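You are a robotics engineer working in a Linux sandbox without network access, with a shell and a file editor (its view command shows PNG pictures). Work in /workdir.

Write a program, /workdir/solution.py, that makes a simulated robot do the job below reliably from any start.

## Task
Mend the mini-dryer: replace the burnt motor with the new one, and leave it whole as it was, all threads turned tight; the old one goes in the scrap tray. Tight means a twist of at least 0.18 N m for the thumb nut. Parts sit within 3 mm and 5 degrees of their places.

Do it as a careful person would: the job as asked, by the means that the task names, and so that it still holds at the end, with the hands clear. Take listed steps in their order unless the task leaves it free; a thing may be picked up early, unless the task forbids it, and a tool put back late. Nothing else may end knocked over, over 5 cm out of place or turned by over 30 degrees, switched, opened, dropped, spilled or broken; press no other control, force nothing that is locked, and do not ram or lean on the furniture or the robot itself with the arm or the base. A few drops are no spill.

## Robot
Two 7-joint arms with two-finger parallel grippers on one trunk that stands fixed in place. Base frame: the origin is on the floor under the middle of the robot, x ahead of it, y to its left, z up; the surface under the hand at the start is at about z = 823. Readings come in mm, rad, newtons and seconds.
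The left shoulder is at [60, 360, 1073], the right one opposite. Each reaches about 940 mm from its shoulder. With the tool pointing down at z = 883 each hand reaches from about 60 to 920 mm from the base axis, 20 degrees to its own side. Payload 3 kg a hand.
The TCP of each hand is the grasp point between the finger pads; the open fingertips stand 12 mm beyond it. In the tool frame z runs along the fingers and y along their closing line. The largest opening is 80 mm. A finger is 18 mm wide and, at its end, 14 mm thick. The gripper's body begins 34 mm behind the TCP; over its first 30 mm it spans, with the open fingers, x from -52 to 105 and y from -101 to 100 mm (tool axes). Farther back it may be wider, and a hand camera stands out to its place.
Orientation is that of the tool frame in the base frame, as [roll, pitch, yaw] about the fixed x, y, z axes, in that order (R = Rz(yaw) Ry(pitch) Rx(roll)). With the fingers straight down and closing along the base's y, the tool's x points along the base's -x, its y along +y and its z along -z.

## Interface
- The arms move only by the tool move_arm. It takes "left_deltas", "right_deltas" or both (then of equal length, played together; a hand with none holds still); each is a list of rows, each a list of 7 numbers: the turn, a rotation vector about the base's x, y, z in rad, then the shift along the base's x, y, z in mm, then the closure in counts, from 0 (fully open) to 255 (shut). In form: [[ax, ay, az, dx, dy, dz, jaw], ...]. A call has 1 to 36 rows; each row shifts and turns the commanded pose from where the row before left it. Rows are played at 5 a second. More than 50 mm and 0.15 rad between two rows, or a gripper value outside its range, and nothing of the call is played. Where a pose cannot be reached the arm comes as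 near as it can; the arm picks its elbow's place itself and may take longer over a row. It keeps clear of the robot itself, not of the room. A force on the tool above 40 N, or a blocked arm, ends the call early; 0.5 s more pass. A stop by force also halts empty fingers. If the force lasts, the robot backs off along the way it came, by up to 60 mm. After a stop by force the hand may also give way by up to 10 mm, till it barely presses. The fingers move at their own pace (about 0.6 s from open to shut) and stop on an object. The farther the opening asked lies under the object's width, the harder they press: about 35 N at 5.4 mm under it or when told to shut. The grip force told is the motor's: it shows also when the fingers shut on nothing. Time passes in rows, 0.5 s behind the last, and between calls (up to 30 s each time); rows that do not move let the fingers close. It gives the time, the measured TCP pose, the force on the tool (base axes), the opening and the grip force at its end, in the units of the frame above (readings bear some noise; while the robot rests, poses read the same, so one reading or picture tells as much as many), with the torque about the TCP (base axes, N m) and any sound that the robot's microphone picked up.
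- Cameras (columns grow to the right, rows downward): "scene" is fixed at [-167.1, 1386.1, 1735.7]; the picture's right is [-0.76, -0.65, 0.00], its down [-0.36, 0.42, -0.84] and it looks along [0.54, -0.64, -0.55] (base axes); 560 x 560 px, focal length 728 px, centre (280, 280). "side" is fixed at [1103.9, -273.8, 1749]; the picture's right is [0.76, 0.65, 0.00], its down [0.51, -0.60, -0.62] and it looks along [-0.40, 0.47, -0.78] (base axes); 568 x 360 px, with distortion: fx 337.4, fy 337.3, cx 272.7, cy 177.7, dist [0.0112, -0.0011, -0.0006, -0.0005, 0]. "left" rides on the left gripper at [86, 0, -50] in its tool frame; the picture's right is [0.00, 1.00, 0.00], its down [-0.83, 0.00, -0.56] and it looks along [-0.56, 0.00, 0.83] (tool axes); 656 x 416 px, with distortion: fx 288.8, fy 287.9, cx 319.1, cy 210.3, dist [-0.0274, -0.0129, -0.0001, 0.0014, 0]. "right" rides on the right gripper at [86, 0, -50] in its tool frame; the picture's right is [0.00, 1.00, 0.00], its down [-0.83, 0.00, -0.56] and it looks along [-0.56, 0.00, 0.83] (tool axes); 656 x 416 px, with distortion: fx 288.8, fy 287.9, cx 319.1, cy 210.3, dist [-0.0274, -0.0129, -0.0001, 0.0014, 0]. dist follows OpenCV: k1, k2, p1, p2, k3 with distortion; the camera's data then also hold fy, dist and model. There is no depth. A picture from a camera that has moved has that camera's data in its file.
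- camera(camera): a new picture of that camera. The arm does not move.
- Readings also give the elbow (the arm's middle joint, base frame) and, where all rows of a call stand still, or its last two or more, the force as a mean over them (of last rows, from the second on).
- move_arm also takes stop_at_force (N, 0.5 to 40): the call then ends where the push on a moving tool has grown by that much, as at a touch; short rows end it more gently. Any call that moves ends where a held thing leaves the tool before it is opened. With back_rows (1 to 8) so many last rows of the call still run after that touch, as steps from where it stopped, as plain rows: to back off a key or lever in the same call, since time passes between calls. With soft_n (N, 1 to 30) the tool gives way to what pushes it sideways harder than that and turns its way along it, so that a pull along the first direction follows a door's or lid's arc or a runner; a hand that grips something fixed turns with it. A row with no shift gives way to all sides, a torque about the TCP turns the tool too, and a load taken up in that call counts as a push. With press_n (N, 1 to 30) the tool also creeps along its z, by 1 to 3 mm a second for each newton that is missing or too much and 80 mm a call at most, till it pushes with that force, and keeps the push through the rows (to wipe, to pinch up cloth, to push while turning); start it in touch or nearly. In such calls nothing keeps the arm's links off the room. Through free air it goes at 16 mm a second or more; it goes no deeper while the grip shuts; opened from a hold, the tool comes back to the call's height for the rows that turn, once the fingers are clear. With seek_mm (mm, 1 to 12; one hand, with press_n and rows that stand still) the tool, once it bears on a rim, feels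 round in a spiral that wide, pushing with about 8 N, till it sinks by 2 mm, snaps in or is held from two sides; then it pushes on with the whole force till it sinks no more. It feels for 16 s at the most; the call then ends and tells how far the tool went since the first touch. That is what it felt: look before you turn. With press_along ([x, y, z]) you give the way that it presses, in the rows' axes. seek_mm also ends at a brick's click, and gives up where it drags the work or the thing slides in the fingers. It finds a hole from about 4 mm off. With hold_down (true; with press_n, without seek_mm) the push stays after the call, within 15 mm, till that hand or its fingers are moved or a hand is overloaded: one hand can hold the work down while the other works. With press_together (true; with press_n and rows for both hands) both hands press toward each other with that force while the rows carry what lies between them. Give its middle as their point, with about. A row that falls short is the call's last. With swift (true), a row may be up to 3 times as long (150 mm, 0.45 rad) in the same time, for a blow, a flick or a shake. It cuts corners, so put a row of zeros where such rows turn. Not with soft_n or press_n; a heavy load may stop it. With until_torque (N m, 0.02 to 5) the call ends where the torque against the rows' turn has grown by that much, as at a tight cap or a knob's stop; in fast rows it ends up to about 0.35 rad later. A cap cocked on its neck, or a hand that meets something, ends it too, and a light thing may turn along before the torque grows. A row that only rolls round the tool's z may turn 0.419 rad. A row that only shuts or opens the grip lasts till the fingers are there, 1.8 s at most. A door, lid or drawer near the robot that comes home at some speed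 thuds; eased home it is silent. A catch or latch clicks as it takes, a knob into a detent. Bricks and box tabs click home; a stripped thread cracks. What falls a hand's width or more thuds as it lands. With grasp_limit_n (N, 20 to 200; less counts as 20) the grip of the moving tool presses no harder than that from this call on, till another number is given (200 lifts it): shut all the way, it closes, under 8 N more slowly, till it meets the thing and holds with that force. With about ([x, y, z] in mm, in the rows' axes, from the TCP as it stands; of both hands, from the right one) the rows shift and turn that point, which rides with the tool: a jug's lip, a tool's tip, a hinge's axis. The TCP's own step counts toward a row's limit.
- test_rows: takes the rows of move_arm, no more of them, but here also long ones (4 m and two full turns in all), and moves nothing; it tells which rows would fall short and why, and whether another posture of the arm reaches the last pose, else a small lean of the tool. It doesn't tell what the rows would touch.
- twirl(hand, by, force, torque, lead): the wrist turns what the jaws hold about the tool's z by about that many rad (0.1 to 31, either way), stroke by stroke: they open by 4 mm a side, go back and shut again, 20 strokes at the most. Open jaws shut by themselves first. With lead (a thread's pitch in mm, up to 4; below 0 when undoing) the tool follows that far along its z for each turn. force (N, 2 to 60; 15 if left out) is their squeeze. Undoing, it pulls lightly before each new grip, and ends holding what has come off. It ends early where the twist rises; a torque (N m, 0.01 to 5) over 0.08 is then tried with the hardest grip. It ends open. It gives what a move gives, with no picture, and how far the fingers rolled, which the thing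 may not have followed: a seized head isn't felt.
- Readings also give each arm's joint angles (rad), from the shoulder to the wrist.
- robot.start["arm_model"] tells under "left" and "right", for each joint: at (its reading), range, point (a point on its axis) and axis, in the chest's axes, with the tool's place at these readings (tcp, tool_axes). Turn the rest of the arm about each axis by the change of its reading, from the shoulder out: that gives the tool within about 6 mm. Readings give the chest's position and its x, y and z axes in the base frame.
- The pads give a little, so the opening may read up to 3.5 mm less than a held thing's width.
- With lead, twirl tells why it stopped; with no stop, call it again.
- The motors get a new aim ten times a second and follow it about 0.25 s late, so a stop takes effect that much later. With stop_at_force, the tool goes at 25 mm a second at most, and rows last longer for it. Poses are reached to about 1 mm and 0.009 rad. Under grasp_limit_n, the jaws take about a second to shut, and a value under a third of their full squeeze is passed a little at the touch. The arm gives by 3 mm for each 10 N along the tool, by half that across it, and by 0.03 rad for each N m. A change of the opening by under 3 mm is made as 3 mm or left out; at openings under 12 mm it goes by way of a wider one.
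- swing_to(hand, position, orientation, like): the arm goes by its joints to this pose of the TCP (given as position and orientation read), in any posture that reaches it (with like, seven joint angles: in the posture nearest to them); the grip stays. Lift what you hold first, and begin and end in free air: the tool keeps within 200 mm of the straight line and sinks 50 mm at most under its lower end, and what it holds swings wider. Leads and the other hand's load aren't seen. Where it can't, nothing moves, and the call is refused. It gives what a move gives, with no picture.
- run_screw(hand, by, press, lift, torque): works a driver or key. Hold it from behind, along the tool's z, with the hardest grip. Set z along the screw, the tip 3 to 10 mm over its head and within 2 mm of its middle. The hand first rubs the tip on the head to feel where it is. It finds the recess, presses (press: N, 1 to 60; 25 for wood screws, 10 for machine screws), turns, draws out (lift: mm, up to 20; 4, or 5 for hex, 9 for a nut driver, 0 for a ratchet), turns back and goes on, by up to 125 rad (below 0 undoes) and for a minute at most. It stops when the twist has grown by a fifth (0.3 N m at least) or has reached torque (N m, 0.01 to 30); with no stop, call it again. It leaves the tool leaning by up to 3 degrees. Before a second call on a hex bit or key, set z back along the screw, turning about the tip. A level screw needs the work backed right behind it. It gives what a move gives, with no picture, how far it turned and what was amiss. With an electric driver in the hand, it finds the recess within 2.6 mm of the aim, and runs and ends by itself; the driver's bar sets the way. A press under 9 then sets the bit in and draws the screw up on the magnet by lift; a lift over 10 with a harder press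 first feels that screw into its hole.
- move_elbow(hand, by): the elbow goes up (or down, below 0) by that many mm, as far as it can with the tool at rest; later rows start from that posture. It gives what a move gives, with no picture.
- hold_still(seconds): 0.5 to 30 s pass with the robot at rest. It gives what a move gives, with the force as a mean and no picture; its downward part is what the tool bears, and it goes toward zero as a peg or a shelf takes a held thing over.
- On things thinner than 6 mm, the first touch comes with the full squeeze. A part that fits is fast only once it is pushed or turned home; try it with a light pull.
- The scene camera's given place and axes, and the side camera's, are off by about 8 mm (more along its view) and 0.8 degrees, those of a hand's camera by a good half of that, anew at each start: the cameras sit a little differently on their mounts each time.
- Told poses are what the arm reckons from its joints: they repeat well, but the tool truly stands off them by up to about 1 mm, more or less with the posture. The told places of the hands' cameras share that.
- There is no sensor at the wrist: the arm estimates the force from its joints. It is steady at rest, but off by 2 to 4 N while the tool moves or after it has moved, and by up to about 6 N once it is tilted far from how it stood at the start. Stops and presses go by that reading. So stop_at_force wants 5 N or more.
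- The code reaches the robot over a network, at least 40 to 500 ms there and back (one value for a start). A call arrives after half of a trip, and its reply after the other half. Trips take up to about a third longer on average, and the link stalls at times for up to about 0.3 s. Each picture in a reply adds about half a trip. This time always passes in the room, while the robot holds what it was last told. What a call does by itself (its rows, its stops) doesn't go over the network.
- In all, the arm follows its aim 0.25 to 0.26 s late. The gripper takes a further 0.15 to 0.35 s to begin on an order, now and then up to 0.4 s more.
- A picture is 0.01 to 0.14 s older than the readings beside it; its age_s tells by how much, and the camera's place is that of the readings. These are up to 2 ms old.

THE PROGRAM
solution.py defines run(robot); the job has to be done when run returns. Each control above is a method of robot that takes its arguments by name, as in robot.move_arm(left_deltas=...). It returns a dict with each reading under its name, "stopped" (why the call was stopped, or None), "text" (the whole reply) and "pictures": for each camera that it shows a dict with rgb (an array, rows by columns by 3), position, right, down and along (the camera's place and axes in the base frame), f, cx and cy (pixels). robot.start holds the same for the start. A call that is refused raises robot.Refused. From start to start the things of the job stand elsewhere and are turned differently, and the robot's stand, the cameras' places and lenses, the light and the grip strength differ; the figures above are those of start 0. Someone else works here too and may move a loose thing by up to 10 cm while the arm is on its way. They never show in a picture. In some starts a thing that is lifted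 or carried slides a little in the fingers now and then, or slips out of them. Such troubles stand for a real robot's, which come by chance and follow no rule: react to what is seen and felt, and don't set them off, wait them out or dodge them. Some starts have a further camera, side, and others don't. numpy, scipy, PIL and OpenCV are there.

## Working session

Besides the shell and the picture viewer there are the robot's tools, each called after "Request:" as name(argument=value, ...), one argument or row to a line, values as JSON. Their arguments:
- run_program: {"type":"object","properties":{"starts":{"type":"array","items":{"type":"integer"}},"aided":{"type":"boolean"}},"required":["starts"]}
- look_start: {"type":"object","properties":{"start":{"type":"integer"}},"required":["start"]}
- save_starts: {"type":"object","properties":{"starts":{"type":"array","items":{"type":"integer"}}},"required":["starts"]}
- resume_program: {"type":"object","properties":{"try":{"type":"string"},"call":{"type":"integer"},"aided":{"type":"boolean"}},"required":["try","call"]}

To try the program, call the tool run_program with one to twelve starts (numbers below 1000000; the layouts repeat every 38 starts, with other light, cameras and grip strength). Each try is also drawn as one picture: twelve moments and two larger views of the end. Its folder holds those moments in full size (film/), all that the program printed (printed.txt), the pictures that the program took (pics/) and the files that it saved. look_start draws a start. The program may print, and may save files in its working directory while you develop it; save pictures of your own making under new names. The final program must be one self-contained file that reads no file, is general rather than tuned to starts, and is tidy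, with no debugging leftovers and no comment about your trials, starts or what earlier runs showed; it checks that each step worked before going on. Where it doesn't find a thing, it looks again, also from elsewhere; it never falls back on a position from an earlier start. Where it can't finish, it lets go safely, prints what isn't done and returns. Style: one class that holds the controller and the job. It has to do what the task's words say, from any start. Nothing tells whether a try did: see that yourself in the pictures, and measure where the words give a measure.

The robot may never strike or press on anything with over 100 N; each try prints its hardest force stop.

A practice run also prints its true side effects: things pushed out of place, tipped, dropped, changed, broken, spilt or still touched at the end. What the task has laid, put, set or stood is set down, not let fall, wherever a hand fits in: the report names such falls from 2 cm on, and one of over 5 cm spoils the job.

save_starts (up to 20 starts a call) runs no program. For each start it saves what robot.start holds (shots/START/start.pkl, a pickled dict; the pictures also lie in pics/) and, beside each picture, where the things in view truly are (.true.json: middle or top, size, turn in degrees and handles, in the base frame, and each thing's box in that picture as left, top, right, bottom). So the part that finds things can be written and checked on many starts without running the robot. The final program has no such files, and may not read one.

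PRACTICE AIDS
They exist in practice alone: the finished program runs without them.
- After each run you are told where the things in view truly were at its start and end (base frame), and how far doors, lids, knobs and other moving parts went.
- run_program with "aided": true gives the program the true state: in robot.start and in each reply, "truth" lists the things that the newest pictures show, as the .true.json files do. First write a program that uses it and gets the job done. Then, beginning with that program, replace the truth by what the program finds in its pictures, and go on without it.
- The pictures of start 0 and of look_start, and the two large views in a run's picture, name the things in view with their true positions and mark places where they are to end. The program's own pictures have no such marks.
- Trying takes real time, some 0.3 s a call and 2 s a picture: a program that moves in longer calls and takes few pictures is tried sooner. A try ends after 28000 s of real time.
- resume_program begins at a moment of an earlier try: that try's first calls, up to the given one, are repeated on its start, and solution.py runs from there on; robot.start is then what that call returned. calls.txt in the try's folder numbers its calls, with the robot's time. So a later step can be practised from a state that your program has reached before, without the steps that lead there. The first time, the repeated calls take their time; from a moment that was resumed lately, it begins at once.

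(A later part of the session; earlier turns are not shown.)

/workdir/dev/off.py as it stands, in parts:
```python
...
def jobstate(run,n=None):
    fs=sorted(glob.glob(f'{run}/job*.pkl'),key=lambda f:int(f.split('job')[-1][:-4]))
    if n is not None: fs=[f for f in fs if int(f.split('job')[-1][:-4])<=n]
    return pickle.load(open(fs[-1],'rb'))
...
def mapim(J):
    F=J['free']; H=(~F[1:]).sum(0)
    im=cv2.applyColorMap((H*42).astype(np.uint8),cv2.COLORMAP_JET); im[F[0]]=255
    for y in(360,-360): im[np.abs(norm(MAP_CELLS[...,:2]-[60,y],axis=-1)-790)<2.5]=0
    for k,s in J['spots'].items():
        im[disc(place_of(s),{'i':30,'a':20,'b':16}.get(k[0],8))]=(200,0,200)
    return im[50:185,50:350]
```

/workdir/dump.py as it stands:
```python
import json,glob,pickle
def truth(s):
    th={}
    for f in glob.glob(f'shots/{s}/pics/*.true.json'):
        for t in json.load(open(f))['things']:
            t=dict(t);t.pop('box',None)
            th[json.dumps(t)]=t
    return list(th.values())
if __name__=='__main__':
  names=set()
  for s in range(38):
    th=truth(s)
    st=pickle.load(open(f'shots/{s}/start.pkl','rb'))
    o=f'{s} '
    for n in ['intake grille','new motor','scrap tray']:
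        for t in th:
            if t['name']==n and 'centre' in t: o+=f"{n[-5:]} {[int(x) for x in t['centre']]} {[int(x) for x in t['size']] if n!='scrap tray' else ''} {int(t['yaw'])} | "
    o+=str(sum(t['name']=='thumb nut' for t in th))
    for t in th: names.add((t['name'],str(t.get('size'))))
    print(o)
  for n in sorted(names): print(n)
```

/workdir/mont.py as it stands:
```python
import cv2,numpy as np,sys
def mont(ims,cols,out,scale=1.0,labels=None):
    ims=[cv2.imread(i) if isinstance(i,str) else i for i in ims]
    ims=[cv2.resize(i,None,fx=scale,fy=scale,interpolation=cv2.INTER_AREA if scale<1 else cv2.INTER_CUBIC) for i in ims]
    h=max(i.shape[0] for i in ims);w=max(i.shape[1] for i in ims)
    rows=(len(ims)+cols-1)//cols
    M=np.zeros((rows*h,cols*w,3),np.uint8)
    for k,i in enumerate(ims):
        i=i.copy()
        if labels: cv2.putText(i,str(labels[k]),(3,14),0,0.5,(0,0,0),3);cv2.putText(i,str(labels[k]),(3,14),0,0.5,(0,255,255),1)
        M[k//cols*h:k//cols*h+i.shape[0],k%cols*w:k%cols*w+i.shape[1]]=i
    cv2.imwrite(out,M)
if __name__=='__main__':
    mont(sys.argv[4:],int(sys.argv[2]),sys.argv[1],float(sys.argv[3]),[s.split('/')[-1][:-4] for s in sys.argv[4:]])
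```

Request:
run_program(
  starts=[2,8,10,12,13,15,22,23,30,31,35,0],
  aided=true,
)

```text
start 2: the program ran to its end; ended at 652 s after 146 calls; force stops 0; side effects: dryer lid is still touched; picture: runs/014_start2/film.png
truly, at the start (base frame, mm): dryer housing middle [720.0, 83.0, 888.0], turned -143.0 degrees; new motor middle [768.0, 375.0, 867.0], turned -94.0 degrees; intake grille middle [695.0, 62.0, 947.0], turned -143.0 degrees; thumb nut middle [754.0, 106.0, 950.0], turned -143.0 degrees; thumb nut middle [636.0, 17.0, 950.0], turned -143.0 degrees; scrap tray top [707.0, -265.0, 827.0], turned -88.0 degrees; scrap tray middle [707.0, -265.0, 838.0], turned -88.0 degrees; magenta tub middle [738.0, -469.0, 901.0], turned -92.0 degrees; dog toothbrush middle [608.0, -570.0, 905.0], turned -106.0 degrees; spare part board middle [768.0, 375.0, 829.0], turned -94.0 degrees; clear jar middle [618.0, -574.0, 909.0], turned -102.0 degrees
truly, at the end (base frame, mm): dryer housing middle [719.0, 82.0, 888.0], turned -144.0 degrees; new motor middle [768.0, 375.0, 867.0], turned -94.0 degrees; air filter middle [694.0, 62.0, 919.0], turned -144.0 degrees; intake grille middle [792.0, 203.0, 878.0], turned 177.0 degrees; thumb nut middle [659.0, 264.0, 833.0], turned 39.0 degrees; thumb nut middle [643.0, 350.0, 833.0], turned 103.0 degrees; burnt motor middle [694.0, 61.0, 894.0], turned -144.0 degrees; scrap tray top [707.0, -265.0, 827.0], turned -88.0 degrees; bow dish middle [932.0, 105.0, 841.0], turned -92.0 degrees; spare part board middle [768.0, 375.0, 829.0], turned -94.0 degrees; slicker release button middle [950.0, 290.0, 856.0], slid to -0.0 (shut 0.0, open 4.0); slicker brush middle [952.0, 350.0, 839.0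], turned -92.0 degrees; comb drawer middle [817.0, 264.0, 689.0], slid to 0.0 (shut 0.0, open 328.0); nail grinder switch middle [1074.0, 147.0, 864.0], turned to -0.0 degrees (shut 0.0, open 50.0); nail grinder middle [1074.0, 140.0, 841.0], turned -92.0 degrees; chip reader button middle [925.0, -73.0, 853.0], slid to -0.0 (shut 0.0, open 4.0)
truly, parts that move: slicker release button slides from 0 (shut) to 4 (open) mm: -0 at the start, -0 to -0 on the way, -0 at the end; chip reader button slides from 0 (shut) to 4 (open) mm: -0 at the start, -0 to -0 on the way, -0 at the end; comb drawer slides from 0 (shut) to 328 (open) mm: 0 at the start, 0 to 0 on the way, 0 at the end; nail grinder switch turns from 0 (shut) to 50 (open) degrees: -0 at the start, -0 to -0 on the way, -0 at the end; ribbon drawer slides from 0 (shut) to 328 (open) mm: 0 at the start, 0 to 0 on the way, 0 at the end
Setback: the place for the intake grille is not free.
Setback: there is no place to put the intake grille.
Setback: there is no place to put the intake grille.
Setback: there is no place to put the intake grille.
Not done: take off the intake grille; take off the air filter; take off the burnt motor; put the burnt motor in the scrap tray; fit the new motor; fit the air filter; fit the intake grille; fit the first thumb nut; fit the second thumb nut; check the dryer; put the dryer back
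Setback: there is no place to put the intake grille.
Setback: there is no place to put the intake grille.
Setback: there is no place to put the intake grille.
Setback: there is no place to put the intake grille.
calls 146 robot 652s real 681s

start 8: the program ran to its end; ended at 1001 s after 269 calls; force stops 0; side effects: none; picture: runs/014_start8/film.png
truly, at the start (base frame, mm): dryer housing middle [772.0, 80.0, 882.0], turned -107.0 degrees; new motor middle [758.0, 432.0, 861.0], turned -75.0 degrees; intake grille middle [764.0, 48.0, 941.0], turned -107.0 degrees; thumb nut middle [785.0, 119.0, 944.0], turned -107.0 degrees; thumb nut middle [743.0, -23.0, 944.0], turned -107.0 degrees; scrap tray top [898.0, -176.0, 821.0], turned -97.0 degrees; spare part board middle [758.0, 432.0, 823.0], turned -75.0 degrees; dog toothbrush middle [772.0, -487.0, 899.0], turned -99.0 degrees
truly, at the end (base frame, mm): dryer housing middle [770.0, 78.0, 882.0], turned -106.0 degrees; new motor middle [758.0, 432.0, 861.0], turned -75.0 degrees; air filter middle [832.0, 533.0, 828.0], turned 126.0 degrees; intake grille middle [832.0, 244.0, 836.0], turned -75.0 degrees; thumb nut middle [740.0, 308.0, 827.0], turned -24.0 degrees; thumb nut middle [851.0, 348.0, 827.0], turned 107.0 degrees; burnt motor middle [884.0, -160.0, 857.0], turned -83.0 degrees; scrap tray top [898.0, -176.0, 821.0], turned -97.0 degrees; dog toothbrush middle [772.0, -487.0, 899.0], turned -99.0 degrees; clear jar middle [782.0, -491.0, 903.0], turned -96.0 degrees
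truly, parts that move: chip reader button slides from 0 (shut) to 4 (open) mm: -0 at the start, -0 to -0 on the way, -0 at the end; slicker release button slides from 0 (shut) to 4 (open) mm: -0 at the start, -0 to -0 on the way, -0 at the end; ribbon drawer slides from 0 (shut) to 328 (open) mm: 0 at the start, 0 to 0 on the way, 0 at the end; comb drawer slides from 0 (shut) to 328 (open) mm: 0 at the start, 0 to 0 on the way, 0 at the end; nail grinder switch turns from 0 (shut) to 50 (open) degrees: -0 at the start, -0 to -0 on the way, -0 at the end; bow drawer slides from 0 (shut) to 328 (open) mm: 0 at the start, 0 to 0 on the way, 0 at the end
Setback: the scrap tray was not seen.
Setback: the scrap tray was not seen.
Setback: the scrap tray was not seen.
Setback: the scrap tray was not seen.
Not done: put the burnt motor in the scrap tray; fit the new motor; fit the air filter; fit the intake grille; fit the first thumb nut; fit the second thumb nut; check the dryer; put the dryer back
calls 269 robot 1001s real 949s

start 10: the program ran to its end; ended at 1591 s after 413 calls; force stops 0; side effects: none; picture: runs/014_start10/film.png
truly, at the start (base frame, mm): dryer housing middle [716.0, -41.0, 877.0], turned -46.0 degrees; new motor middle [768.0, 374.0, 856.0], turned -174.0 degrees; intake grille middle [740.0, -63.0, 936.0], turned -46.0 degrees; thumb nut middle [688.0, -10.0, 939.0], turned -46.0 degrees; thumb nut middle [791.0, -116.0, 939.0], turned -46.0 degrees; scrap tray top [686.0, -305.0, 816.0], turned -69.0 degrees; dog toothbrush middle [596.0, -588.0, 894.0], turned -107.0 degrees; clear jar middle [605.0, -592.0, 898.0], turned -104.0 degrees; magenta tub middle [728.0, -489.0, 890.0], turned -94.0 degrees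; scrap tray middle [686.0, -305.0, 827.0], turned -69.0 degrees
truly, at the end (base frame, mm): dryer housing middle [708.0, -31.0, 877.0], turned -44.0 degrees; new motor middle [733.0, -53.0, 883.0], turned -85.0 degrees; intake grille middle [733.0, -53.0, 936.0], turned -45.0 degrees; thumb nut middle [680.0, -1.0, 939.0], turned 109.0 degrees; thumb nut middle [785.0, -105.0, 939.0], turned 112.0 degrees; burnt motor middle [688.0, -297.0, 852.0], turned -117.0 degrees; scrap tray top [686.0, -305.0, 816.0], turned -69.0 degrees; dog toothbrush middle [596.0, -588.0, 894.0], turned -107.0 degrees; clear jar middle [605.0, -592.0, 898.0], turned -104.0 degrees; magenta tub middle [728.0, -489.0, 890.0], turned -94.0 degrees; scrap tray middle [686.0, -305.0, 827.0], turned -69.0 degrees; red spatula middle [605.0, -701.0, 866.0], turned -103.0 degrees; pink tub middle [602.0, -700.0, 864.0], turned -104.0 degrees
truly, parts that move: chip reader button slides from 0 (shut) to 4 (open) mm: -0 at the start, -0 to -0 on the way, -0 at the end; slicker release button slides from 0 (shut) to 4 (open) mm: -0 at the start, -0 to -0 on the way, -0 at the end; nail grinder switch turns from 0 (shut) to 50 (open) degrees: -0 at the start, -0 to -0 on the way, -0 at the end; ribbon drawer slides from 0 (shut) to 328 (open) mm: 0 at the start, 0 to 0 on the way, 0 at the end; comb drawer slides from 0 (shut) to 328 (open) mm: 0 at the start, 0 to 0 on the way, 0 at the end
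The dryer is mended and the burnt motor is in the scrap tray.
calls 413 robot 1591s real 1634s

start 12: the program ran to its end; ended at 737 s after 191 calls; force stops 0; side effects: dryer lid is still touched; picture: runs/014_start12/film.png
truly, at the start (base frame, mm): dryer housing middle [778.0, 169.0, 894.0], turned -45.0 degrees; new motor middle [824.0, 503.0, 873.0], turned 14.0 degrees; intake grille middle [802.0, 147.0, 953.0], turned -45.0 degrees; thumb nut middle [750.0, 199.0, 956.0], turned -45.0 degrees; thumb nut middle [854.0, 94.0, 956.0], turned -45.0 degrees; scrap tray top [814.0, -133.0, 833.0], turned -97.0 degrees; scrap tray middle [814.0, -133.0, 844.0], turned -97.0 degrees; dog toothbrush middle [750.0, -455.0, 911.0], turned -100.0 degrees; magenta tub middle [870.0, -343.0, 907.0], turned -87.0 degrees; clear jar middle [760.0, -459.0, 915.0], turned -97.0 degrees; spare part board middle [805.0, 509.0, 835.0], turned -86.0 degrees
truly, at the end (base frame, mm): dryer housing middle [741.0, 255.0, 894.0], turned -45.0 degrees; new motor middle [824.0, 503.0, 873.0], turned 14.0 degrees; air filter middle [765.0, 233.0, 925.0], turned -45.0 degrees; intake grille middle [765.0, 234.0, 998.0], turned -44.0 degrees; thumb nut middle [853.0, 361.0, 839.0], turned 179.0 degrees; thumb nut middle [717.0, 428.0, 839.0], turned 11.0 degrees; burnt motor middle [765.0, 233.0, 900.0], turned -44.0 degrees; scrap tray top [814.0, -133.0, 833.0], turned -97.0 degrees; bow dish middle [1011.0, 247.0, 847.0], turned -87.0 degrees; spare part board middle [805.0, 509.0, 835.0], turned -86.0 degrees; chip reader button middle [1020.0, 69.0, 860.0], slid to -0.0 (shut 0.0, open 4.0); slicker release button middle [1012.0, 432.0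, 862.0], slid to -0.0 (shut 0.0, open 4.0); slicker brush middle [1009.0, 492.0, 845.0], turned -87.0 degrees; comb drawer middle [882.0, 394.0, 695.0], slid to 0.0 (shut 0.0, open 328.0); dog toothbrush middle [750.0, -455.0, 911.0], turned -100.0 degrees; chip reader middle [1024.0, -13.0, 842.0], turned -87.0 degrees
truly, parts that move: chip reader button slides from 0 (shut) to 4 (open) mm: -0 at the start, -0 to -0 on the way, -0 at the end; slicker release button slides from 0 (shut) to 4 (open) mm: -0 at the start, -0 to -0 on the way, -0 at the end; nail grinder switch turns from 0 (shut) to 50 (open) degrees: -0 at the start, -0 to -0 on the way, -0 at the end; comb drawer slides from 0 (shut) to 328 (open) mm: 0 at the start, 0 to 0 on the way, 0 at the end; ribbon drawer slides from 0 (shut) to 328 (open) mm: 0 at the start, 0 to 0 on the way, 0 at the end
Setback: the dryer did not slide all the way.
Setback: the place for the intake grille is not free.
Setback: there is no place to put the intake grille.
Setback: there is no place to put the intake grille.
Setback: there is no place to put the intake grille.
Not done: take off the intake grille; take off the air filter; take off the burnt motor; put the burnt motor in the scrap tray; fit the new motor; fit the air filter; fit the intake grille; fit the first thumb nut; fit the second thumb nut; check the dryer; put the dryer back
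Setback: there is no place to put the intake grille.
Setback: there is no place to put the intake grille.
Setback: there is no place to put the intake grille.
Setback: there is no place to put the intake grille.
calls 191 robot 736s real 782s

start 13: the program ran to its end; ended at 1456 s after 348 calls; force stops 0; side effects: none; picture: runs/014_start13/film.png
truly, at the start (base frame, mm): dryer housing middle [706.0, 329.0, 882.0], turned -102.0 degrees; new motor middle [657.0, 527.0, 861.0], turned 13.0 degrees; intake grille middle [701.0, 296.0, 941.0], turned -102.0 degrees; thumb nut middle [716.0, 369.0, 944.0], turned -102.0 degrees; thumb nut middle [685.0, 224.0, 944.0], turned -102.0 degrees; scrap tray top [716.0, -71.0, 821.0], turned -82.0 degrees; scrap tray middle [716.0, -71.0, 832.0], turned -82.0 degrees; magenta tub middle [727.0, -295.0, 895.0], turned -90.0 degrees; dog toothbrush middle [601.0, -401.0, 899.0], turned -103.0 degrees; chip reader middle [898.0, 27.0, 830.0], turned -90.0 degrees; clear jar middle [611.0, -405.0, 903.0], turned -100.0 degrees; chip reader button middle [898.0, 108.0, 848.0], slid to -0.0 (shut 0.0, open 4.0); spare part board middle [641.0, 543.0, 823.0], turned -87.0 degrees
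truly, at the end (base frame, mm): dryer housing middle [705.0, 330.0, 882.0], turned -105.0 degrees; new motor middle [699.0, 298.0, 888.0], turned 149.0 degrees; intake grille middle [699.0, 297.0, 941.0], turned -104.0 degrees; thumb nut middle [718.0, 369.0, 944.0], turned 48.0 degrees; thumb nut middle [680.0, 226.0, 944.0], turned 52.0 degrees; burnt motor middle [705.0, -64.0, 857.0], turned -165.0 degrees; scrap tray top [717.0, -71.0, 821.0], turned -82.0 degrees; dog toothbrush middle [601.0, -401.0, 899.0], turned -103.0 degrees; clear jar middle [611.0, -405.0, 903.0], turned -100.0 degrees; red spatula middle [617.0, -514.0, 871.0], turned -100.0 degrees; pink tub middle [615.0, -513.0, 869.0], turned -100.0 degrees; magenta tub middle [727.0, -295.0, 895.0], turned -90.0 degrees; spare part board middle [641.0, 543.0, 823.0], turned -87.0 degrees
truly, parts that move: chip reader button slides from 0 (shut) to 4 (open) mm: -0 at the start, -0 to -0 on the way, -0 at the end; slicker release button slides from 0 (shut) to 4 (open) mm: -0 at the start, -0 to -0 on the way, -0 at the end; comb drawer slides from 0 (shut) to 328 (open) mm: 0 at the start, 0 to 0 on the way, 0 at the end; nail grinder switch turns from 0 (shut) to 50 (open) degrees: -0 at the start, -0 to -0 on the way, -0 at the end; ribbon drawer slides from 0 (shut) to 328 (open) mm: 0 at the start, 0 to 0 on the way, 0 at the end
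The dryer is mended and the burnt motor is in the scrap tray.
calls 348 robot 1456s real 1471s

start 15: the program ran to its end; ended at 2320 s after 448 calls; force stops 0; side effects: none; picture: runs/014_start15/film.png
truly, at the start (base frame, mm): dryer housing middle [780.0, 221.0, 879.0], turned -90.0 degrees; new motor middle [692.0, 393.0, 858.0], turned 102.0 degrees; intake grille middle [782.0, 189.0, 938.0], turned -90.0 degrees; thumb nut middle [782.0, 263.0, 941.0], turned -90.0 degrees; thumb nut middle [783.0, 115.0, 941.0], turned -90.0 degrees; scrap tray top [726.0, -185.0, 818.0], turned -76.0 degrees; scrap tray middle [726.0, -185.0, 829.0], turned -76.0 degrees
truly, at the end (base frame, mm): dryer housing middle [777.0, 225.0, 879.0], turned -98.0 degrees; new motor middle [773.0, 192.0, 885.0], turned 118.0 degrees; intake grille middle [774.0, 193.0, 938.0], turned -98.0 degrees; thumb nut middle [785.0, 265.0, 941.0], turned 37.0 degrees; thumb nut middle [763.0, 119.0, 941.0], turned -159.0 degrees; burnt motor middle [732.0, -176.0, 855.0], turned -176.0 degrees; scrap tray top [726.0, -185.0, 818.0], turned -76.0 degrees; dog toothbrush middle [627.0, -509.0, 896.0], turned -104.0 degrees; clear jar middle [636.0, -513.0, 900.0], turned -100.0 degrees; magenta tub middle [753.0, -403.0, 892.0], turned -90.0 degrees; red spatula middle [642.0, -621.0, 868.0], turned -100.0 degrees; pink tub middle [640.0, -621.0, 867.0], turned -100.0 degrees; spare part board middle [684.0, 418.0, 820.0], turned -98.0 degrees
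truly, parts that move: chip reader button slides from 0 (shut) to 4 (open) mm: -0 at the start, -0 to -0 on the way, -0 at the end; slicker release button slides from 0 (shut) to 4 (open) mm: -0 at the start, -0 to -0 on the way, -0 at the end; nail grinder switch turns from 0 (shut) to 50 (open) degrees: -0 at the start, -0 to -0 on the way, -0 at the end; comb drawer slides from 0 (shut) to 328 (open) mm: 0 at the start, 0 to 0 on the way, 0 at the end; ribbon drawer slides from 0 (shut) to 328 (open) mm: 0 at the start, 0 to 0 on the way, 0 at the end
Setback: the first thumb nut did not come tight at the end of its thread.
Setback: the second thumb nut did not come tight at the end of its thread.
The dryer is mended and the burnt motor is in the scrap tray.
calls 448 robot 2320s real 2497s

start 22: the program ran to its end; ended at 654 s after 241 calls; force stops 0; side effects: dryer nut0 is still touched; picture: runs/014_start22/film.png
truly, at the start (base frame, mm): dryer housing middle [724.0, 85.0, 881.0], turned -53.0 degrees; new motor middle [775.0, 356.0, 860.0], turned 108.0 degrees; intake grille middle [745.0, 61.0, 940.0], turned -53.0 degrees; thumb nut middle [700.0, 120.0, 943.0], turned -53.0 degrees; thumb nut middle [790.0, 2.0, 943.0], turned -53.0 degrees; scrap tray top [737.0, -281.0, 820.0], turned -104.0 degrees; scrap tray middle [737.0, -281.0, 831.0], turned -104.0 degrees; magenta tub middle [724.0, -454.0, 894.0], turned -93.0 degrees; dog toothbrush middle [593.0, -554.0, 898.0], turned -107.0 degrees
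truly, at the end (base frame, mm): dryer housing middle [690.0, 97.0, 881.0], turned -55.0 degrees; new motor middle [775.0, 356.0, 860.0], turned 108.0 degrees; intake grille middle [711.0, 71.0, 940.0], turned -55.0 degrees; thumb nut middle [661.0, 200.0, 1064.0], turned 107.0 degrees; thumb nut middle [753.0, 10.0, 943.0], turned -55.0 degrees; scrap tray top [737.0, -281.0, 820.0], turned -104.0 degrees; dog toothbrush middle [593.0, -554.0, 898.0], turned -107.0 degrees; spare part board middle [787.0, 369.0, 822.0], turned -117.0 degrees; clear jar middle [602.0, -558.0, 902.0], turned -103.0 degrees; bow dish middle [928.0, 116.0, 834.0], turned -93.0 degrees; slicker release button middle [949.0, 301.0, 849.0], slid to -0.0 (shut 0.0, open 4.0); magenta tub middle [724.0, -454.0, 894.0], turned -93.0 degrees; slicker brush middle [952.0, 361.0, 832.0], turned -93.0 degrees; red spatula middle [603.0, -667.0, 870.0], turned -103.0 degrees; pink tub middle [600.0, -666.0, 868.0], turned -103.0 degrees; comb drawer middle [816.0, 277.0, 682.0], slid to 0.0 (shut 0.0, open 328.0)
truly, parts that move: chip reader button slides from 0 (shut) to 4 (open) mm: -0 at the start, -0 to -0 on the way, -0 at the end; slicker release button slides from 0 (shut) to 4 (open) mm: -0 at the start, -0 to -0 on the way, -0 at the end; nail grinder switch turns from 0 (shut) to 50 (open) degrees: -0 at the start, -0 to -0 on the way, -0 at the end; comb drawer slides from 0 (shut) to 328 (open) mm: 0 at the start, 0 to 0 on the way, 0 at the end; ribbon drawer slides from 0 (shut) to 328 (open) mm: 0 at the start, 0 to 0 on the way, 0 at the end
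Setback: the dryer did not slide all the way.
Setback: the left arm did not get where it was sent (it fell short).
Setback: the left arm did not get where it was sent (it fell short).
Setback: the left arm did not get where it was sent (it fell short).
Setback: the left arm did not get where it was sent (it fell short).
Not done: take off the first thumb nut; take off the second thumb nut; take off the intake grille; take off the air filter; take off the burnt motor; put the burnt motor in the scrap tray; fit the new motor; fit the air filter; fit the intake grille; fit the first thumb nut; fit the second thumb nut; check the dryer; put the dryer back
Setback: the left arm did not get where it was sent (it fell short).
Setback: the left arm did not get where it was sent (it fell short).
Setback: the left arm did not get where it was sent (it fell short).
Setback: the left arm did not get where it was sent (it fell short).
calls 241 robot 654s real 598s

start 23: the program ran to its end; ended at 1322 s after 408 calls; force stops 0; side effects: none; picture: runs/014_start23/film.png
truly, at the start (base frame, mm): dryer housing middle [763.0, 122.0, 889.0], turned -65.0 degrees; new motor middle [671.0, 460.0, 868.0], turned -133.0 degrees; intake grille middle [779.0, 93.0, 948.0], turned -65.0 degrees; thumb nut middle [747.0, 160.0, 951.0], turned -65.0 degrees; thumb nut middle [810.0, 26.0, 951.0], turned -65.0 degrees; scrap tray top [774.0, -115.0, 828.0], turned -104.0 degrees
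truly, at the end (base frame, mm): dryer housing middle [729.0, 146.0, 889.0], turned -63.0 degrees; new motor middle [737.0, 581.0, 851.0], turned 47.0 degrees; air filter middle [683.0, 316.0, 835.0], turned 89.0 degrees; intake grille middle [789.0, 292.0, 843.0], turned -60.0 degrees; thumb nut middle [837.0, 392.0, 834.0], turned -170.0 degrees; thumb nut middle [832.0, 476.0, 834.0], turned -170.0 degrees; burnt motor middle [763.0, -104.0, 864.0], turned -88.0 degrees; scrap tray top [774.0, -115.0, 828.0], turned -104.0 degrees; dog toothbrush middle [738.0, -451.0, 906.0], turned -97.0 degrees; clear jar middle [748.0, -454.0, 910.0], turned -94.0 degrees; spare part board middle [691.0, 455.0, 830.0], turned -79.0 degrees
truly, parts that move: chip reader button slides from 0 (shut) to 4 (open) mm: -0 at the start, -0 to -0 on the way, -0 at the end; slicker release button slides from 0 (shut) to 4 (open) mm: -0 at the start, -0 to -0 on the way, -0 at the end; nail grinder switch turns from 0 (shut) to 50 (open) degrees: -0 at the start, -0 to -0 on the way, -0 at the end; ribbon drawer slides from 0 (shut) to 328 (open) mm: 0 at the start, 0 to 0 on the way, 0 at the end; comb drawer slides from 0 (shut) to 328 (open) mm: 0 at the start, 0 to 0 on the way, 0 at the end
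Setback: the dryer did not slide all the way.
Setback: the scrap tray was not seen.
Setback: the new motor slipped out of the fingers.
Setback: the new motor was not seen.
Setback: the new motor was not seen.
Setback: the new motor was not seen.
Not done: fit the new motor; fit the air filter; fit the intake grille; fit the first thumb nut; fit the second thumb nut; check the dryer; put the dryer back
calls 408 robot 1322s real 1163s

start 30: the program ran to its end; ended at 1047 s after 265 calls; force stops 0; side effects: none; picture: runs/014_start30/film.png
truly, at the start (base frame, mm): dryer housing middle [794.0, 234.0, 895.0], turned -100.0 degrees; new motor middle [785.0, 446.0, 874.0], turned -15.0 degrees; intake grille middle [790.0, 201.0, 953.0], turned -100.0 degrees; thumb nut middle [803.0, 274.0, 956.0], turned -100.0 degrees; thumb nut middle [777.0, 128.0, 956.0], turned -100.0 degrees; scrap tray top [869.0, -121.0, 834.0], turned -72.0 degrees
truly, at the end (base frame, mm): dryer housing middle [794.0, 234.0, 895.0], turned -101.0 degrees; new motor middle [785.0, 446.0, 874.0], turned -15.0 degrees; air filter middle [852.0, 340.0, 841.0], turned -45.0 degrees; intake grille middle [788.0, 48.0, 848.0], turned 150.0 degrees; thumb nut middle [692.0, 360.0, 839.0], turned 87.0 degrees; thumb nut middle [712.0, -92.0, 839.0], turned 75.0 degrees; burnt motor middle [856.0, -112.0, 870.0], turned 180.0 degrees; scrap tray top [870.0, -121.0, 834.0], turned -72.0 degrees; dog toothbrush middle [743.0, -467.0, 912.0], turned -99.0 degrees; clear jar middle [753.0, -471.0, 916.0], turned -96.0 degrees
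truly, parts that move: chip reader button slides from 0 (shut) to 4 (open) mm: -0 at the start, -0 to -0 on the way, -0 at the end; slicker release button slides from 0 (shut) to 4 (open) mm: -0 at the start, -0 to -0 on the way, -0 at the end; comb drawer slides from 0 (shut) to 328 (open) mm: 0 at the start, 0 to 0 on the way, 0 at the end; nail grinder switch turns from 0 (shut) to 50 (open) degrees: -0 at the start, -0 to -0 on the way, -0 at the end; ribbon drawer slides from 0 (shut) to 328 (open) mm: 0 at the start, 0 to 0 on the way, 0 at the end
Setback: the scrap tray was not seen.
Setback: the scrap tray was not seen.
Setback: the scrap tray was not seen.
Setback: the scrap tray was not seen.
Not done: put the burnt motor in the scrap tray; fit the new motor; fit the air filter; fit the intake grille; fit the first thumb nut; fit the second thumb nut; check the dryer; put the dryer back
calls 265 robot 1047s real 941s

start 31: the program ran to its end; ended at 678 s after 327 calls; force stops 0; side effects: none; picture: runs/014_start31/film.png
truly, at the start (base frame, mm): dryer housing middle [796.0, 111.0, 875.0], turned -85.0 degrees; new motor middle [803.0, 386.0, 854.0], turned -4.0 degrees; intake grille middle [801.0, 78.0, 934.0], turned -85.0 degrees; thumb nut middle [794.0, 152.0, 937.0], turned -85.0 degrees; thumb nut middle [808.0, 5.0, 937.0], turned -85.0 degrees; scrap tray top [808.0, -195.0, 814.0], turned -116.0 degrees; scrap tray middle [808.0, -195.0, 825.0], turned -116.0 degrees; dog toothbrush middle [725.0, -509.0, 892.0], turned -101.0 degrees; magenta tub middle [847.0, -398.0, 888.0], turned -88.0 degrees; spare part board middle [791.0, 403.0, 816.0], turned -100.0 degrees
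truly, at the end (base frame, mm): dryer housing middle [793.0, 101.0, 875.0], turned -96.0 degrees; new motor middle [803.0, 386.0, 854.0], turned -4.0 degrees; intake grille middle [791.0, 68.0, 934.0], turned -96.0 degrees; thumb nut middle [800.0, 142.0, 937.0], turned -96.0 degrees; thumb nut middle [783.0, -5.0, 937.0], turned -96.0 degrees; scrap tray top [808.0, -195.0, 814.0], turned -116.0 degrees; dog toothbrush middle [725.0, -509.0, 892.0], turned -101.0 degrees; clear jar middle [735.0, -513.0, 896.0], turned -98.0 degrees
truly, parts that move: chip reader button slides from 0 (shut) to 4 (open) mm: -0 at the start, -0 to -0 on the way, -0 at the end; slicker release button slides from 0 (shut) to 4 (open) mm: -0 at the start, -0 to -0 on the way, -0 at the end; nail grinder switch turns from 0 (shut) to 50 (open) degrees: -0 at the start, -0 to -0 on the way, -0 at the end; comb drawer slides from 0 (shut) to 328 (open) mm: 0 at the start, 0 to 0 on the way, 0 at the end; ribbon drawer slides from 0 (shut) to 328 (open) mm: 0 at the start, 0 to 0 on the way, 0 at the end
Setback: the dryer did not slide all the way.
Setback: the dryer did not slide all the way.
Setback: the dryer did not slide all the way.
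Setback: the dryer did not slide all the way.
Not done: bring the dryer within reach; find the new motor, the scrap tray and room for the parts; take off the first thumb nut; take off the second thumb nut; take off the intake grille; take off the air filter; take off the burnt motor; put the burnt motor in the scrap tray; fit the new motor; fit the air filter; fit the intake grille; fit the first thumb nut; fit the second thumb nut; check the dryer; put the dryer back
calls 327 robot 678s real 502s

start 35: the program ran to its end; ended at 1323 s after 486 calls; force stops 0; side effects: none; picture: runs/014_start35/film.png
truly, at the start (base frame, mm): dryer housing middle [748.0, 72.0, 883.0], turned -109.0 degrees; new motor middle [726.0, 450.0, 862.0], turned 61.0 degrees; intake grille middle [739.0, 41.0, 941.0], turned -109.0 degrees; thumb nut middle [763.0, 111.0, 944.0], turned -109.0 degrees; thumb nut middle [715.0, -29.0, 944.0], turned -109.0 degrees; scrap tray top [722.0, -158.0, 822.0], turned -108.0 degrees; magenta tub middle [699.0, -375.0, 895.0], turned -95.0 degrees; scrap tray middle [722.0, -158.0, 833.0], turned -108.0 degrees; dog toothbrush middle [564.0, -470.0, 900.0], turned -108.0 degrees; clear jar middle [573.0, -475.0, 904.0], turned -105.0 degrees; spare part board middle [703.0, 444.0, 824.0], turned -88.0 degrees; chip reader middle [897.0, -70.0, 831.0], turned -95.0 degrees; pink tub middle [568.0, -583.0, 870.0], turned -105.0 degrees; chip reader button middle [904.0, 11.0, 848.0], slid to -0.0 (shut 0.0, open 4.0); spare lead plug middle [824.0, -525.0, 830.0], turned -35.0 degrees
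truly, at the end (base frame, mm): dryer housing middle [747.0, 71.0, 883.0], turned -108.0 degrees; new motor middle [738.0, 39.0, 889.0], turned -156.0 degrees; air filter middle [739.0, 39.0, 914.0], turned -108.0 degrees; intake grille middle [763.0, 287.0, 836.0], turned -45.0 degrees; thumb nut middle [609.0, -145.0, 827.0], turned 26.0 degrees; thumb nut middle [643.0, 265.0, 827.0], turned 93.0 degrees; burnt motor middle [732.0, -172.0, 858.0], turned -148.0 degrees; scrap tray top [722.0, -158.0, 822.0], turned -108.0 degrees; dog toothbrush middle [564.0, -470.0, 900.0], turned -108.0 degrees; clear jar middle [573.0, -475.0, 904.0], turned -105.0 degrees; red spatula middle [570.0, -583.0, 871.0], turned -105.0 degrees; pink tub middle [568.0, -583.0, 870.0], turned -105.0 degrees; magenta tub middle [699.0, -375.0, 895.0], turned -95.0 degrees; spare part board middle [703.0, 444.0, 824.0], turned -88.0 degrees
truly, parts that move: chip reader button slides from 0 (shut) to 4 (open) mm: -0 at the start, -0 to -0 on the way, -0 at the end; slicker release button slides from 0 (shut) to 4 (open) mm: -0 at the start, -0 to -0 on the way, -0 at the end; nail grinder switch turns from 0 (shut) to 50 (open) degrees: -0 at the start, -0 to -0 on the way, -0 at the end
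Setback: the new motor did not go into its seat.
Setback: the new motor slipped out of the fingers.
Setback: the seat of the intake grille is not where it was.
Setback: the seat of the intake grille is not where it was.
Setback: the seat of the intake grille is not where it was.
Setback: the fingers missed the intake grille.
Not done: fit the intake grille; fit the first thumb nut; fit the second thumb nut; check the dryer; put the dryer back
calls 486 robot 1323s real 1226s

start 0: the program ran to its end; ended at 1300 s after 350 calls; force stops 0; side effects: none; picture: runs/014_start0/film.png
truly, at the start (base frame, mm): dryer housing middle [685.0, 132.0, 888.0], turned -47.0 degrees; new motor middle [703.0, 469.0, 867.0], turned -123.0 degrees; intake grille middle [709.0, 110.0, 946.0], turned -47.0 degrees; thumb nut middle [658.0, 164.0, 949.0], turned -47.0 degrees; thumb nut middle [759.0, 56.0, 949.0], turned -47.0 degrees; scrap tray top [709.0, -148.0, 827.0], turned -91.0 degrees; scrap tray middle [709.0, -148.0, 838.0], turned -91.0 degrees; magenta tub middle [755.0, -313.0, 900.0], turned -88.0 degrees; dog toothbrush middle [633.0, -423.0, 905.0], turned -101.0 degrees; clear jar middle [642.0, -427.0, 909.0], turned -98.0 degrees; spare part board middle [703.0, 469.0, 829.0], turned -123.0 degrees
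truly, at the end (base frame, mm): dryer housing middle [684.0, 133.0, 888.0], turned -47.0 degrees; new motor middle [708.0, 110.0, 894.0], turned -141.0 degrees; intake grille middle [708.0, 109.0, 946.0], turned -47.0 degrees; thumb nut middle [658.0, 165.0, 949.0], turned 125.0 degrees; thumb nut middle [649.0, -24.0, 832.0], turned 42.0 degrees; burnt motor middle [684.0, -127.0, 863.0], turned -75.0 degrees; scrap tray top [709.0, -148.0, 827.0], turned -91.0 degrees; scrap tray middle [709.0, -148.0, 838.0], turned -91.0 degrees; dog toothbrush middle [633.0, -423.0, 905.0], turned -101.0 degrees; clear jar middle [642.0, -427.0, 909.0], turned -98.0 degrees; chip reader middle [914.0, 15.0, 836.0], turned -88.0 degrees; magenta tub middle [755.0, -313.0, 900.0], turned -88.0 degrees; chip reader button middle [911.0, 96.0, 853.0], slid to -0.0 (shut 0.0, open 4.0); red spatula middle [653.0, -535.0, 876.0], turned -98.0 degrees; pink tub middle [650.0, -535.0, 875.0], turned -98.0 degrees; ribbon drawer middle [793.0, 1.0, 688.0], slid to 0.0 (shut 0.0, open 328.0)
truly, parts that move: chip reader button slides from 0 (shut) to 4 (open) mm: -0 at the start, -0 to -0 on the way, -0 at the end; slicker release button slides from 0 (shut) to 4 (open) mm: -0 at the start, -0 to -0 on the way, -0 at the end; nail grinder switch turns from 0 (shut) to 50 (open) degrees: -0 at the start, -0 to -0 on the way, -0 at the end; ribbon drawer slides from 0 (shut) to 328 (open) mm: 0 at the start, 0 to 0 on the way, 0 at the end; comb drawer slides from 0 (shut) to 328 (open) mm: 0 at the start, 0 to 0 on the way, 0 at the end
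Setback: the scrap tray was not seen.
Setback: the intake grille slipped out of the fingers.
Setback: the intake grille slipped out of the fingers.
Setback: the left arm did not get where it was sent (it fell short).
Setback: the left arm did not get where it was sent (it fell short).
Setback: the left arm did not get where it was sent (it fell short).
Setback: the left arm did not get where it was sent (it fell short).
Not done: fit the second thumb nut; check the dryer; put the dryer back
Setback: the left arm did not get where it was sent (it fell short).
Setback: the left arm did not get where it was sent (it fell short).
Setback: the left arm did not get where it was sent (it fell short).
Setback: the left arm did not get where it was sent (it fell short).
calls 350 robot 1300s real 1262s
```

```bash
cd /workdir; grep -n -B22 -A3 -m1 '!!' runs/014_start2/log.txt | cut -c1-260; grep roomiest runs/014_start2/log.txt | cut -c1-200 | tail -8
```

```text
83-131 616s   T [('ousing', [719, 82, 888], -144, 0), ('grille', [694, 62, 947], -144, 0), ('mb nut', [644, 348, 922], 102, 1)]
84-131 616s find_held(second thumb nut,<644.1 347.8 928.7 y-150.3 t0.2>,<0.0 0.0 14.9 y0.0 t0.1>) -> (<0.0 0.0 16.1 y0.0 t0.1>,0.51)
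85-132 621s   . move_arm l p[644.0, 347.8, 839.4] F[-0.7, 0.8, -1.0] M[-0.19, -0.06, 0.13] gap 26.1 34.7 q7 -2.601 stopped in row 4 (left hand): F
86-132 621s held_pose(left) -> <644.0 347.9 823.3 y-150.3 t0.1>
87-133 622s   . move_arm l p[643.9, 347.8, 839.4] F[-0.7, 0.8, -0.8] M[-0.2, -0.06, 0.12] gap 46.1 0.0 q7 -2.601 
88-134 624s set_down(left,Grip(26,[644.0, 348.0, 823.53],210,0)) -> True
89-134 624s == take_off(intake grille) real 659
90-137 630s   T [('mb nut', [643, 350, 833], 103, 0)]
91-137 630s find_grille(<695.4 60.9 928.5 y-142.8 t0.0>,6) -> <693.9 61.6 928.7 y-144.0 t0.0>
92-137 630s find(left,intake grille,(0)) -> (<693.9 61.6 928.7 y-144.0 t0.0>,Grip(24,[695.4, 60.87, 928.53],-68,0))
93-138 635s   . move_arm l p[693.8, 62.0, 956.5] F[0.7, 1.0, 0.1] M[-0.16, 0.1, 0.24] gap 50.2 0.2 q7 -0.738 
94-139 636s   al [693.8, 62.0, 956.5] [-3.14, 0.002, 1.958]
95-139 636s align(left,<693.9 61.6 956.7 y-67.8 t0.0>,0.70) -> None
96-140 638s   . move_arm l p[693.8, 62.1, 956.5] F[0.6, 1.0, 0.0] M[-0.17, 0.07, 0.24] gap 29.6 34.6 q7 -0.738 
97-141 640s   . move_arm l p[693.7, 62.2, 1001.5] F[-0.7, 3.1, -1.5] M[-0.38, -0.13, -0.06] gap 29.6 35.5 q7 -0.737 
98-141 640s setting_grip(left,<792.0 204.0 823.5 y-0.0 t0.0>) -> Grip(17,[792.0, 204.0, 823.53],256,0)
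99-143 647s   . move_arm l p[791.8, 204.5, 941.1] F[-0.3, 3.0, -0.2] M[-0.32, -0.05, 0.24] gap 29.6 34.6 q7 -1.569 
100-145 648s   T [('filter', [694, 62, 919], -144, 0), ('grille', [792, 204, 931], -180, 0), (' motor', [694, 61, 894], -144, 0)]
101-145 648s find_grille(<791.8 204.1 913.4 y-179.8 t0.3>,9,(0.88,0.92,0.96,1.00)) -> <791.9 203.9 913.4 y180.0 t0.3>
102-146 652s   . move_arm l p[792.2, 204.5, 887.9] F[-0.6, 2.8, -1.6] M[-0.4, -0.12, 0.1] gap 29.3 35.0 q7 -1.581 stopped in row 3 (left hand): F
103-146 652s held_pose(left) -> <792.0 203.8 860.1 y179.4 t0.6>
104-146 652s set_down(left,Grip(17,[792.0, 204.0, 823.53],256,0)) -> False
105:146 652s !! take_off: the place for the intake grille is not free
106-146 652s == recover() real 679
107-146 652s roomiest(intake grille,..,823.53,(left,0)) -> Grip(-170,[864.0, 256.0, 823.53],30,0)
108-146 652s !! recover: there is no place to put the intake grille
96 176s roomiest(air filter,..,823.53,(left,0)) -> Grip(15,[664.0, -72.0, 823.53],60,0)
146 652s roomiest(intake grille,..,823.53,(left,0)) -> Grip(-170,[864.0, 256.0, 823.53],30,0)
146 652s roomiest(intake grille,..,823.53,(left,0)) -> Grip(-170,[864.0, 256.0, 823.53],30,0)
146 652s roomiest(intake grille,..,823.53,(left,0)) -> Grip(-170,[864.0, 256.0, 823.53],30,0)
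146 652s roomiest(intake grille,..,823.53,(left,0)) -> Grip(-170,[864.0, 256.0, 823.53],30,0)
146 652s roomiest(intake grille,..,823.53,(left,0)) -> Grip(-170,[864.0, 256.0, 823.53],30,0)
146 652s roomiest(intake grille,..,823.53,(left,0)) -> Grip(-170,[864.0, 256.0, 823.53],30,0)
146 652s roomiest(intake grille,..,823.53,(left,0)) -> Grip(-170,[864.0, 256.0, 823.53],30,0)
```

```bash
cd /workdir && grep -n -B10 -A1 'is not free' runs/014_start12/log.txt | cut -c1-260; cat dev/off.py
```

```text
107-187 727s   T [('mb nut', [717, 428, 839], 11, 0)]
108-187 727s find_grille(<765.4 239.9 934.5 y-45.7 t0.0>,6) -> <765.5 233.7 934.6 y-44.3 t0.0>
109-187 727s find(left,intake grille,(0)) -> (<765.5 233.7 934.6 y-44.3 t0.0>,Grip(26,[765.45, 239.94, 934.52],-151,0))
110-188 731s   . move_arm l p[765.3, 234.0, 961.9] F[-0.2, 1.3, 0.8] M[-0.14, -0.08, 0.14] gap 49.9 0.1 q7 -2.346 
111-189 732s   al [765.4, 234.0, 962.2] [3.14, 0.005, 0.511]
112-189 732s align(left,<765.5 233.7 962.6 y-150.7 t0.0>,0.70) -> None
113-190 734s   . move_arm l p[765.4, 233.9, 962.1] F[-0.1, 1.2, 0.9] M[-0.02, 0.02, 0.14] gap 29.8 32.5 q7 -2.346 
114-191 736s   . move_arm l p[765.2, 234.4, 1007.3] F[-0.8, 0.1, -1.8] M[0.11, -0.12, -0.04] gap 29.8 32.5 q7 -2.354 
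115-191 736s setting_grip(left,<808.0 92.0 829.5 y165.0 t0.0>) -> Grip(-17,[808.0, 92.0, 829.52],59,0)
116-191 736s set_down(left,Grip(-17,[808.0, 92.0, 829.52],59,0)) -> False
117:191 736s !! take_off: the place for the intake grille is not free
118-191 736s == recover() real 781
import sys,glob,json,time,pickle; sys.path[:0]=['/workdir/dev','/workdir']
from vision import *
from vw import load
from dump import truth
from mont import mont
np.set_printoptions(precision=2,suppress=True,linewidth=200)
def tr(s,n): return [t for t in truth(s) if t['name']==n][0]
def wd(s,h='left'): return wood_tone(load(f'shots/{s}/pics/000_{h}.png')['rgb'])
CAM=np.eye(4); CAM[:3,:3]=np.array([[0,1,0],[-.8268,0,-.5625],[-.5625,0,.8268]]).T; CAM[:3,3]=[86.4,0,-50.5]
def jobstate(run,n=None):
    fs=sorted(glob.glob(f'{run}/job*.pkl'),key=lambda f:int(f.split('job')[-1][:-4]))
    if n is not None: fs=[f for f in fs if int(f.split('job')[-1][:-4])<=n]
    return pickle.load(open(fs[-1],'rb'))
def rview(run,n,J=None):
    J=J or jobstate(run); p=glob.glob(f'{run}/pics/{n:03d}_*.png')[0]; h='left' if 'left' in p else 'right'
    pic=load(p); v=make_view(pic,J['mount'][h],J['wood'][h]); raw=make_view(pic,np.zeros(6),J['wood'][h]).pose
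    return v,pic['rgb'],raw@inv(CAM)
def overlay(rgb,px,k=4,pad=25,box=None):
    im=cv2.resize(rgb[:,:,::-1],None,fx=k,fy=k,interpolation=cv2.INTER_CUBIC)
    for u,w in px: cv2.circle(im,(int((u+.5)*k),int((w+.5)*k)),2,(0,0,255),-1)
    q=px[(px>0).all(1)]
    a,b=(np.maximum(q.min(0)-pad,0),q.max(0)+pad) if box is None else np.array(box)
    return im[int(a[1]*k):int(b[1]*k),int(a[0]*k):int(b[0]*k)]
def model_px(v,part,pose): return project(v,outline(v,part.edges,place_of(pose)[None],pose[:3,:3])[0][0])
def mapim(J):
    F=J['free']; H=(~F[1:]).sum(0)
    im=cv2.applyColorMap((H*42).astype(np.uint8),cv2.COLORMAP_JET); im[F[0]]=255
    for y in(360,-360): im[np.abs(norm(MAP_CELLS[...,:2]-[60,y],axis=-1)-790)<2.5]=0
    for k,s in J['spots'].items():
        im[disc(place_of(s),{'i':30,'a':20,'b':16}.get(k[0],8))]=(200,0,200)
    return im[50:185,50:350]
```

```bash
cd /workdir && ls runs/014_start2 runs/014_start2/film | head -50; tail -3 runs/014_start2/calls.txt | cut -c1-600
```

```text
runs/014_start2:
calls.txt
film
film.png
job0.pkl
job114.pkl
job134.pkl
job146.pkl
job59.pkl
job96.pkl
log.txt
pics
printed.txt
solution.py

runs/014_start2/film:
00_0s.png
01_20s.png
02_37s.png
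03_66s.png
04_85s.png
05_101s.png
06_121s.png
07_147s.png
08_176s.png
09_374s.png
10_552s.png
11_652s.png
144 648.2 s hold_still
145 648.4 s camera
146 651.8 s move_arm
```

View /workdir/runs/014_start2/film.png

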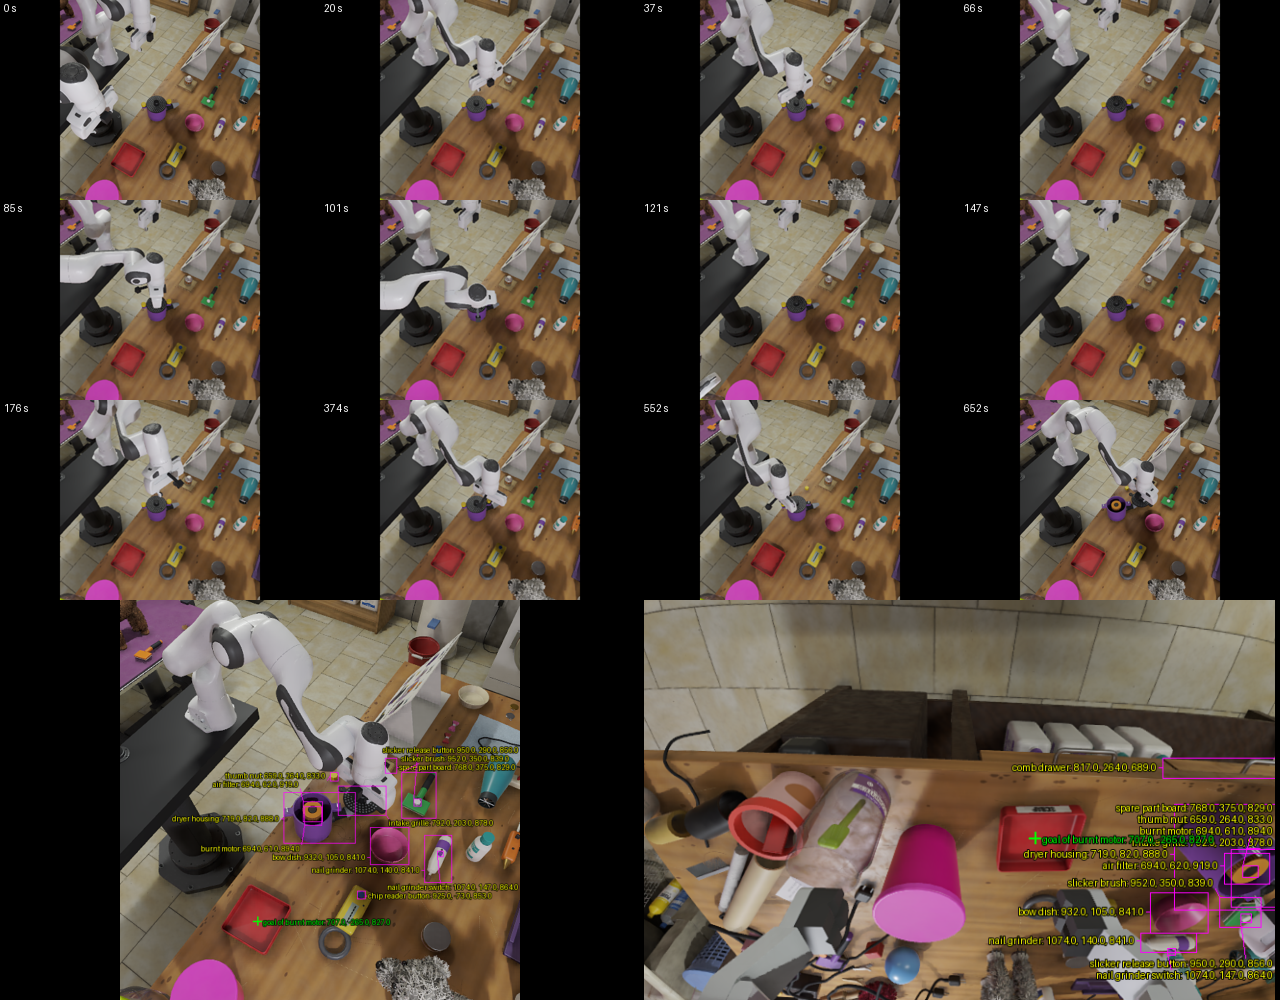

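```bash
cd /workdir && cat > /tmp/a1.py <<'E'
exec(open('/workdir/dev/off.py').read())
r='runs/014_start2'
J=jobstate(r,134)
m=cv2.resize(mapim(J),None,fx=4,fy=4,interpolation=cv2.INTER_NEAREST)
a=cv2.imread(glob.glob(r+'/pics/145_*.png')[0]); b=cv2.imread(glob.glob(r+'/pics/137_*.png')[0])
top=np.hstack([a,b]); m=cv2.copyMakeBorder(m,0,0,0,top.shape[1]-m.shape[1],0)
cv2.imwrite('/tmp/a.png',np.vstack([top,m]))
E
python3 /tmp/a1.py
```

```text
Traceback (most recent call last):
  File "/tmp/a1.py", line 5, in <module>
    a=cv2.imread(glob.glob(r+'/pics/145_*.png')[0]); b=cv2.imread(glob.glob(r+'/pics/137_*.png')[0])
                 ~~~~~~~~~~~~~~~~~~~~~~~~~~~~~~^^^
IndexError: list index out of range
```

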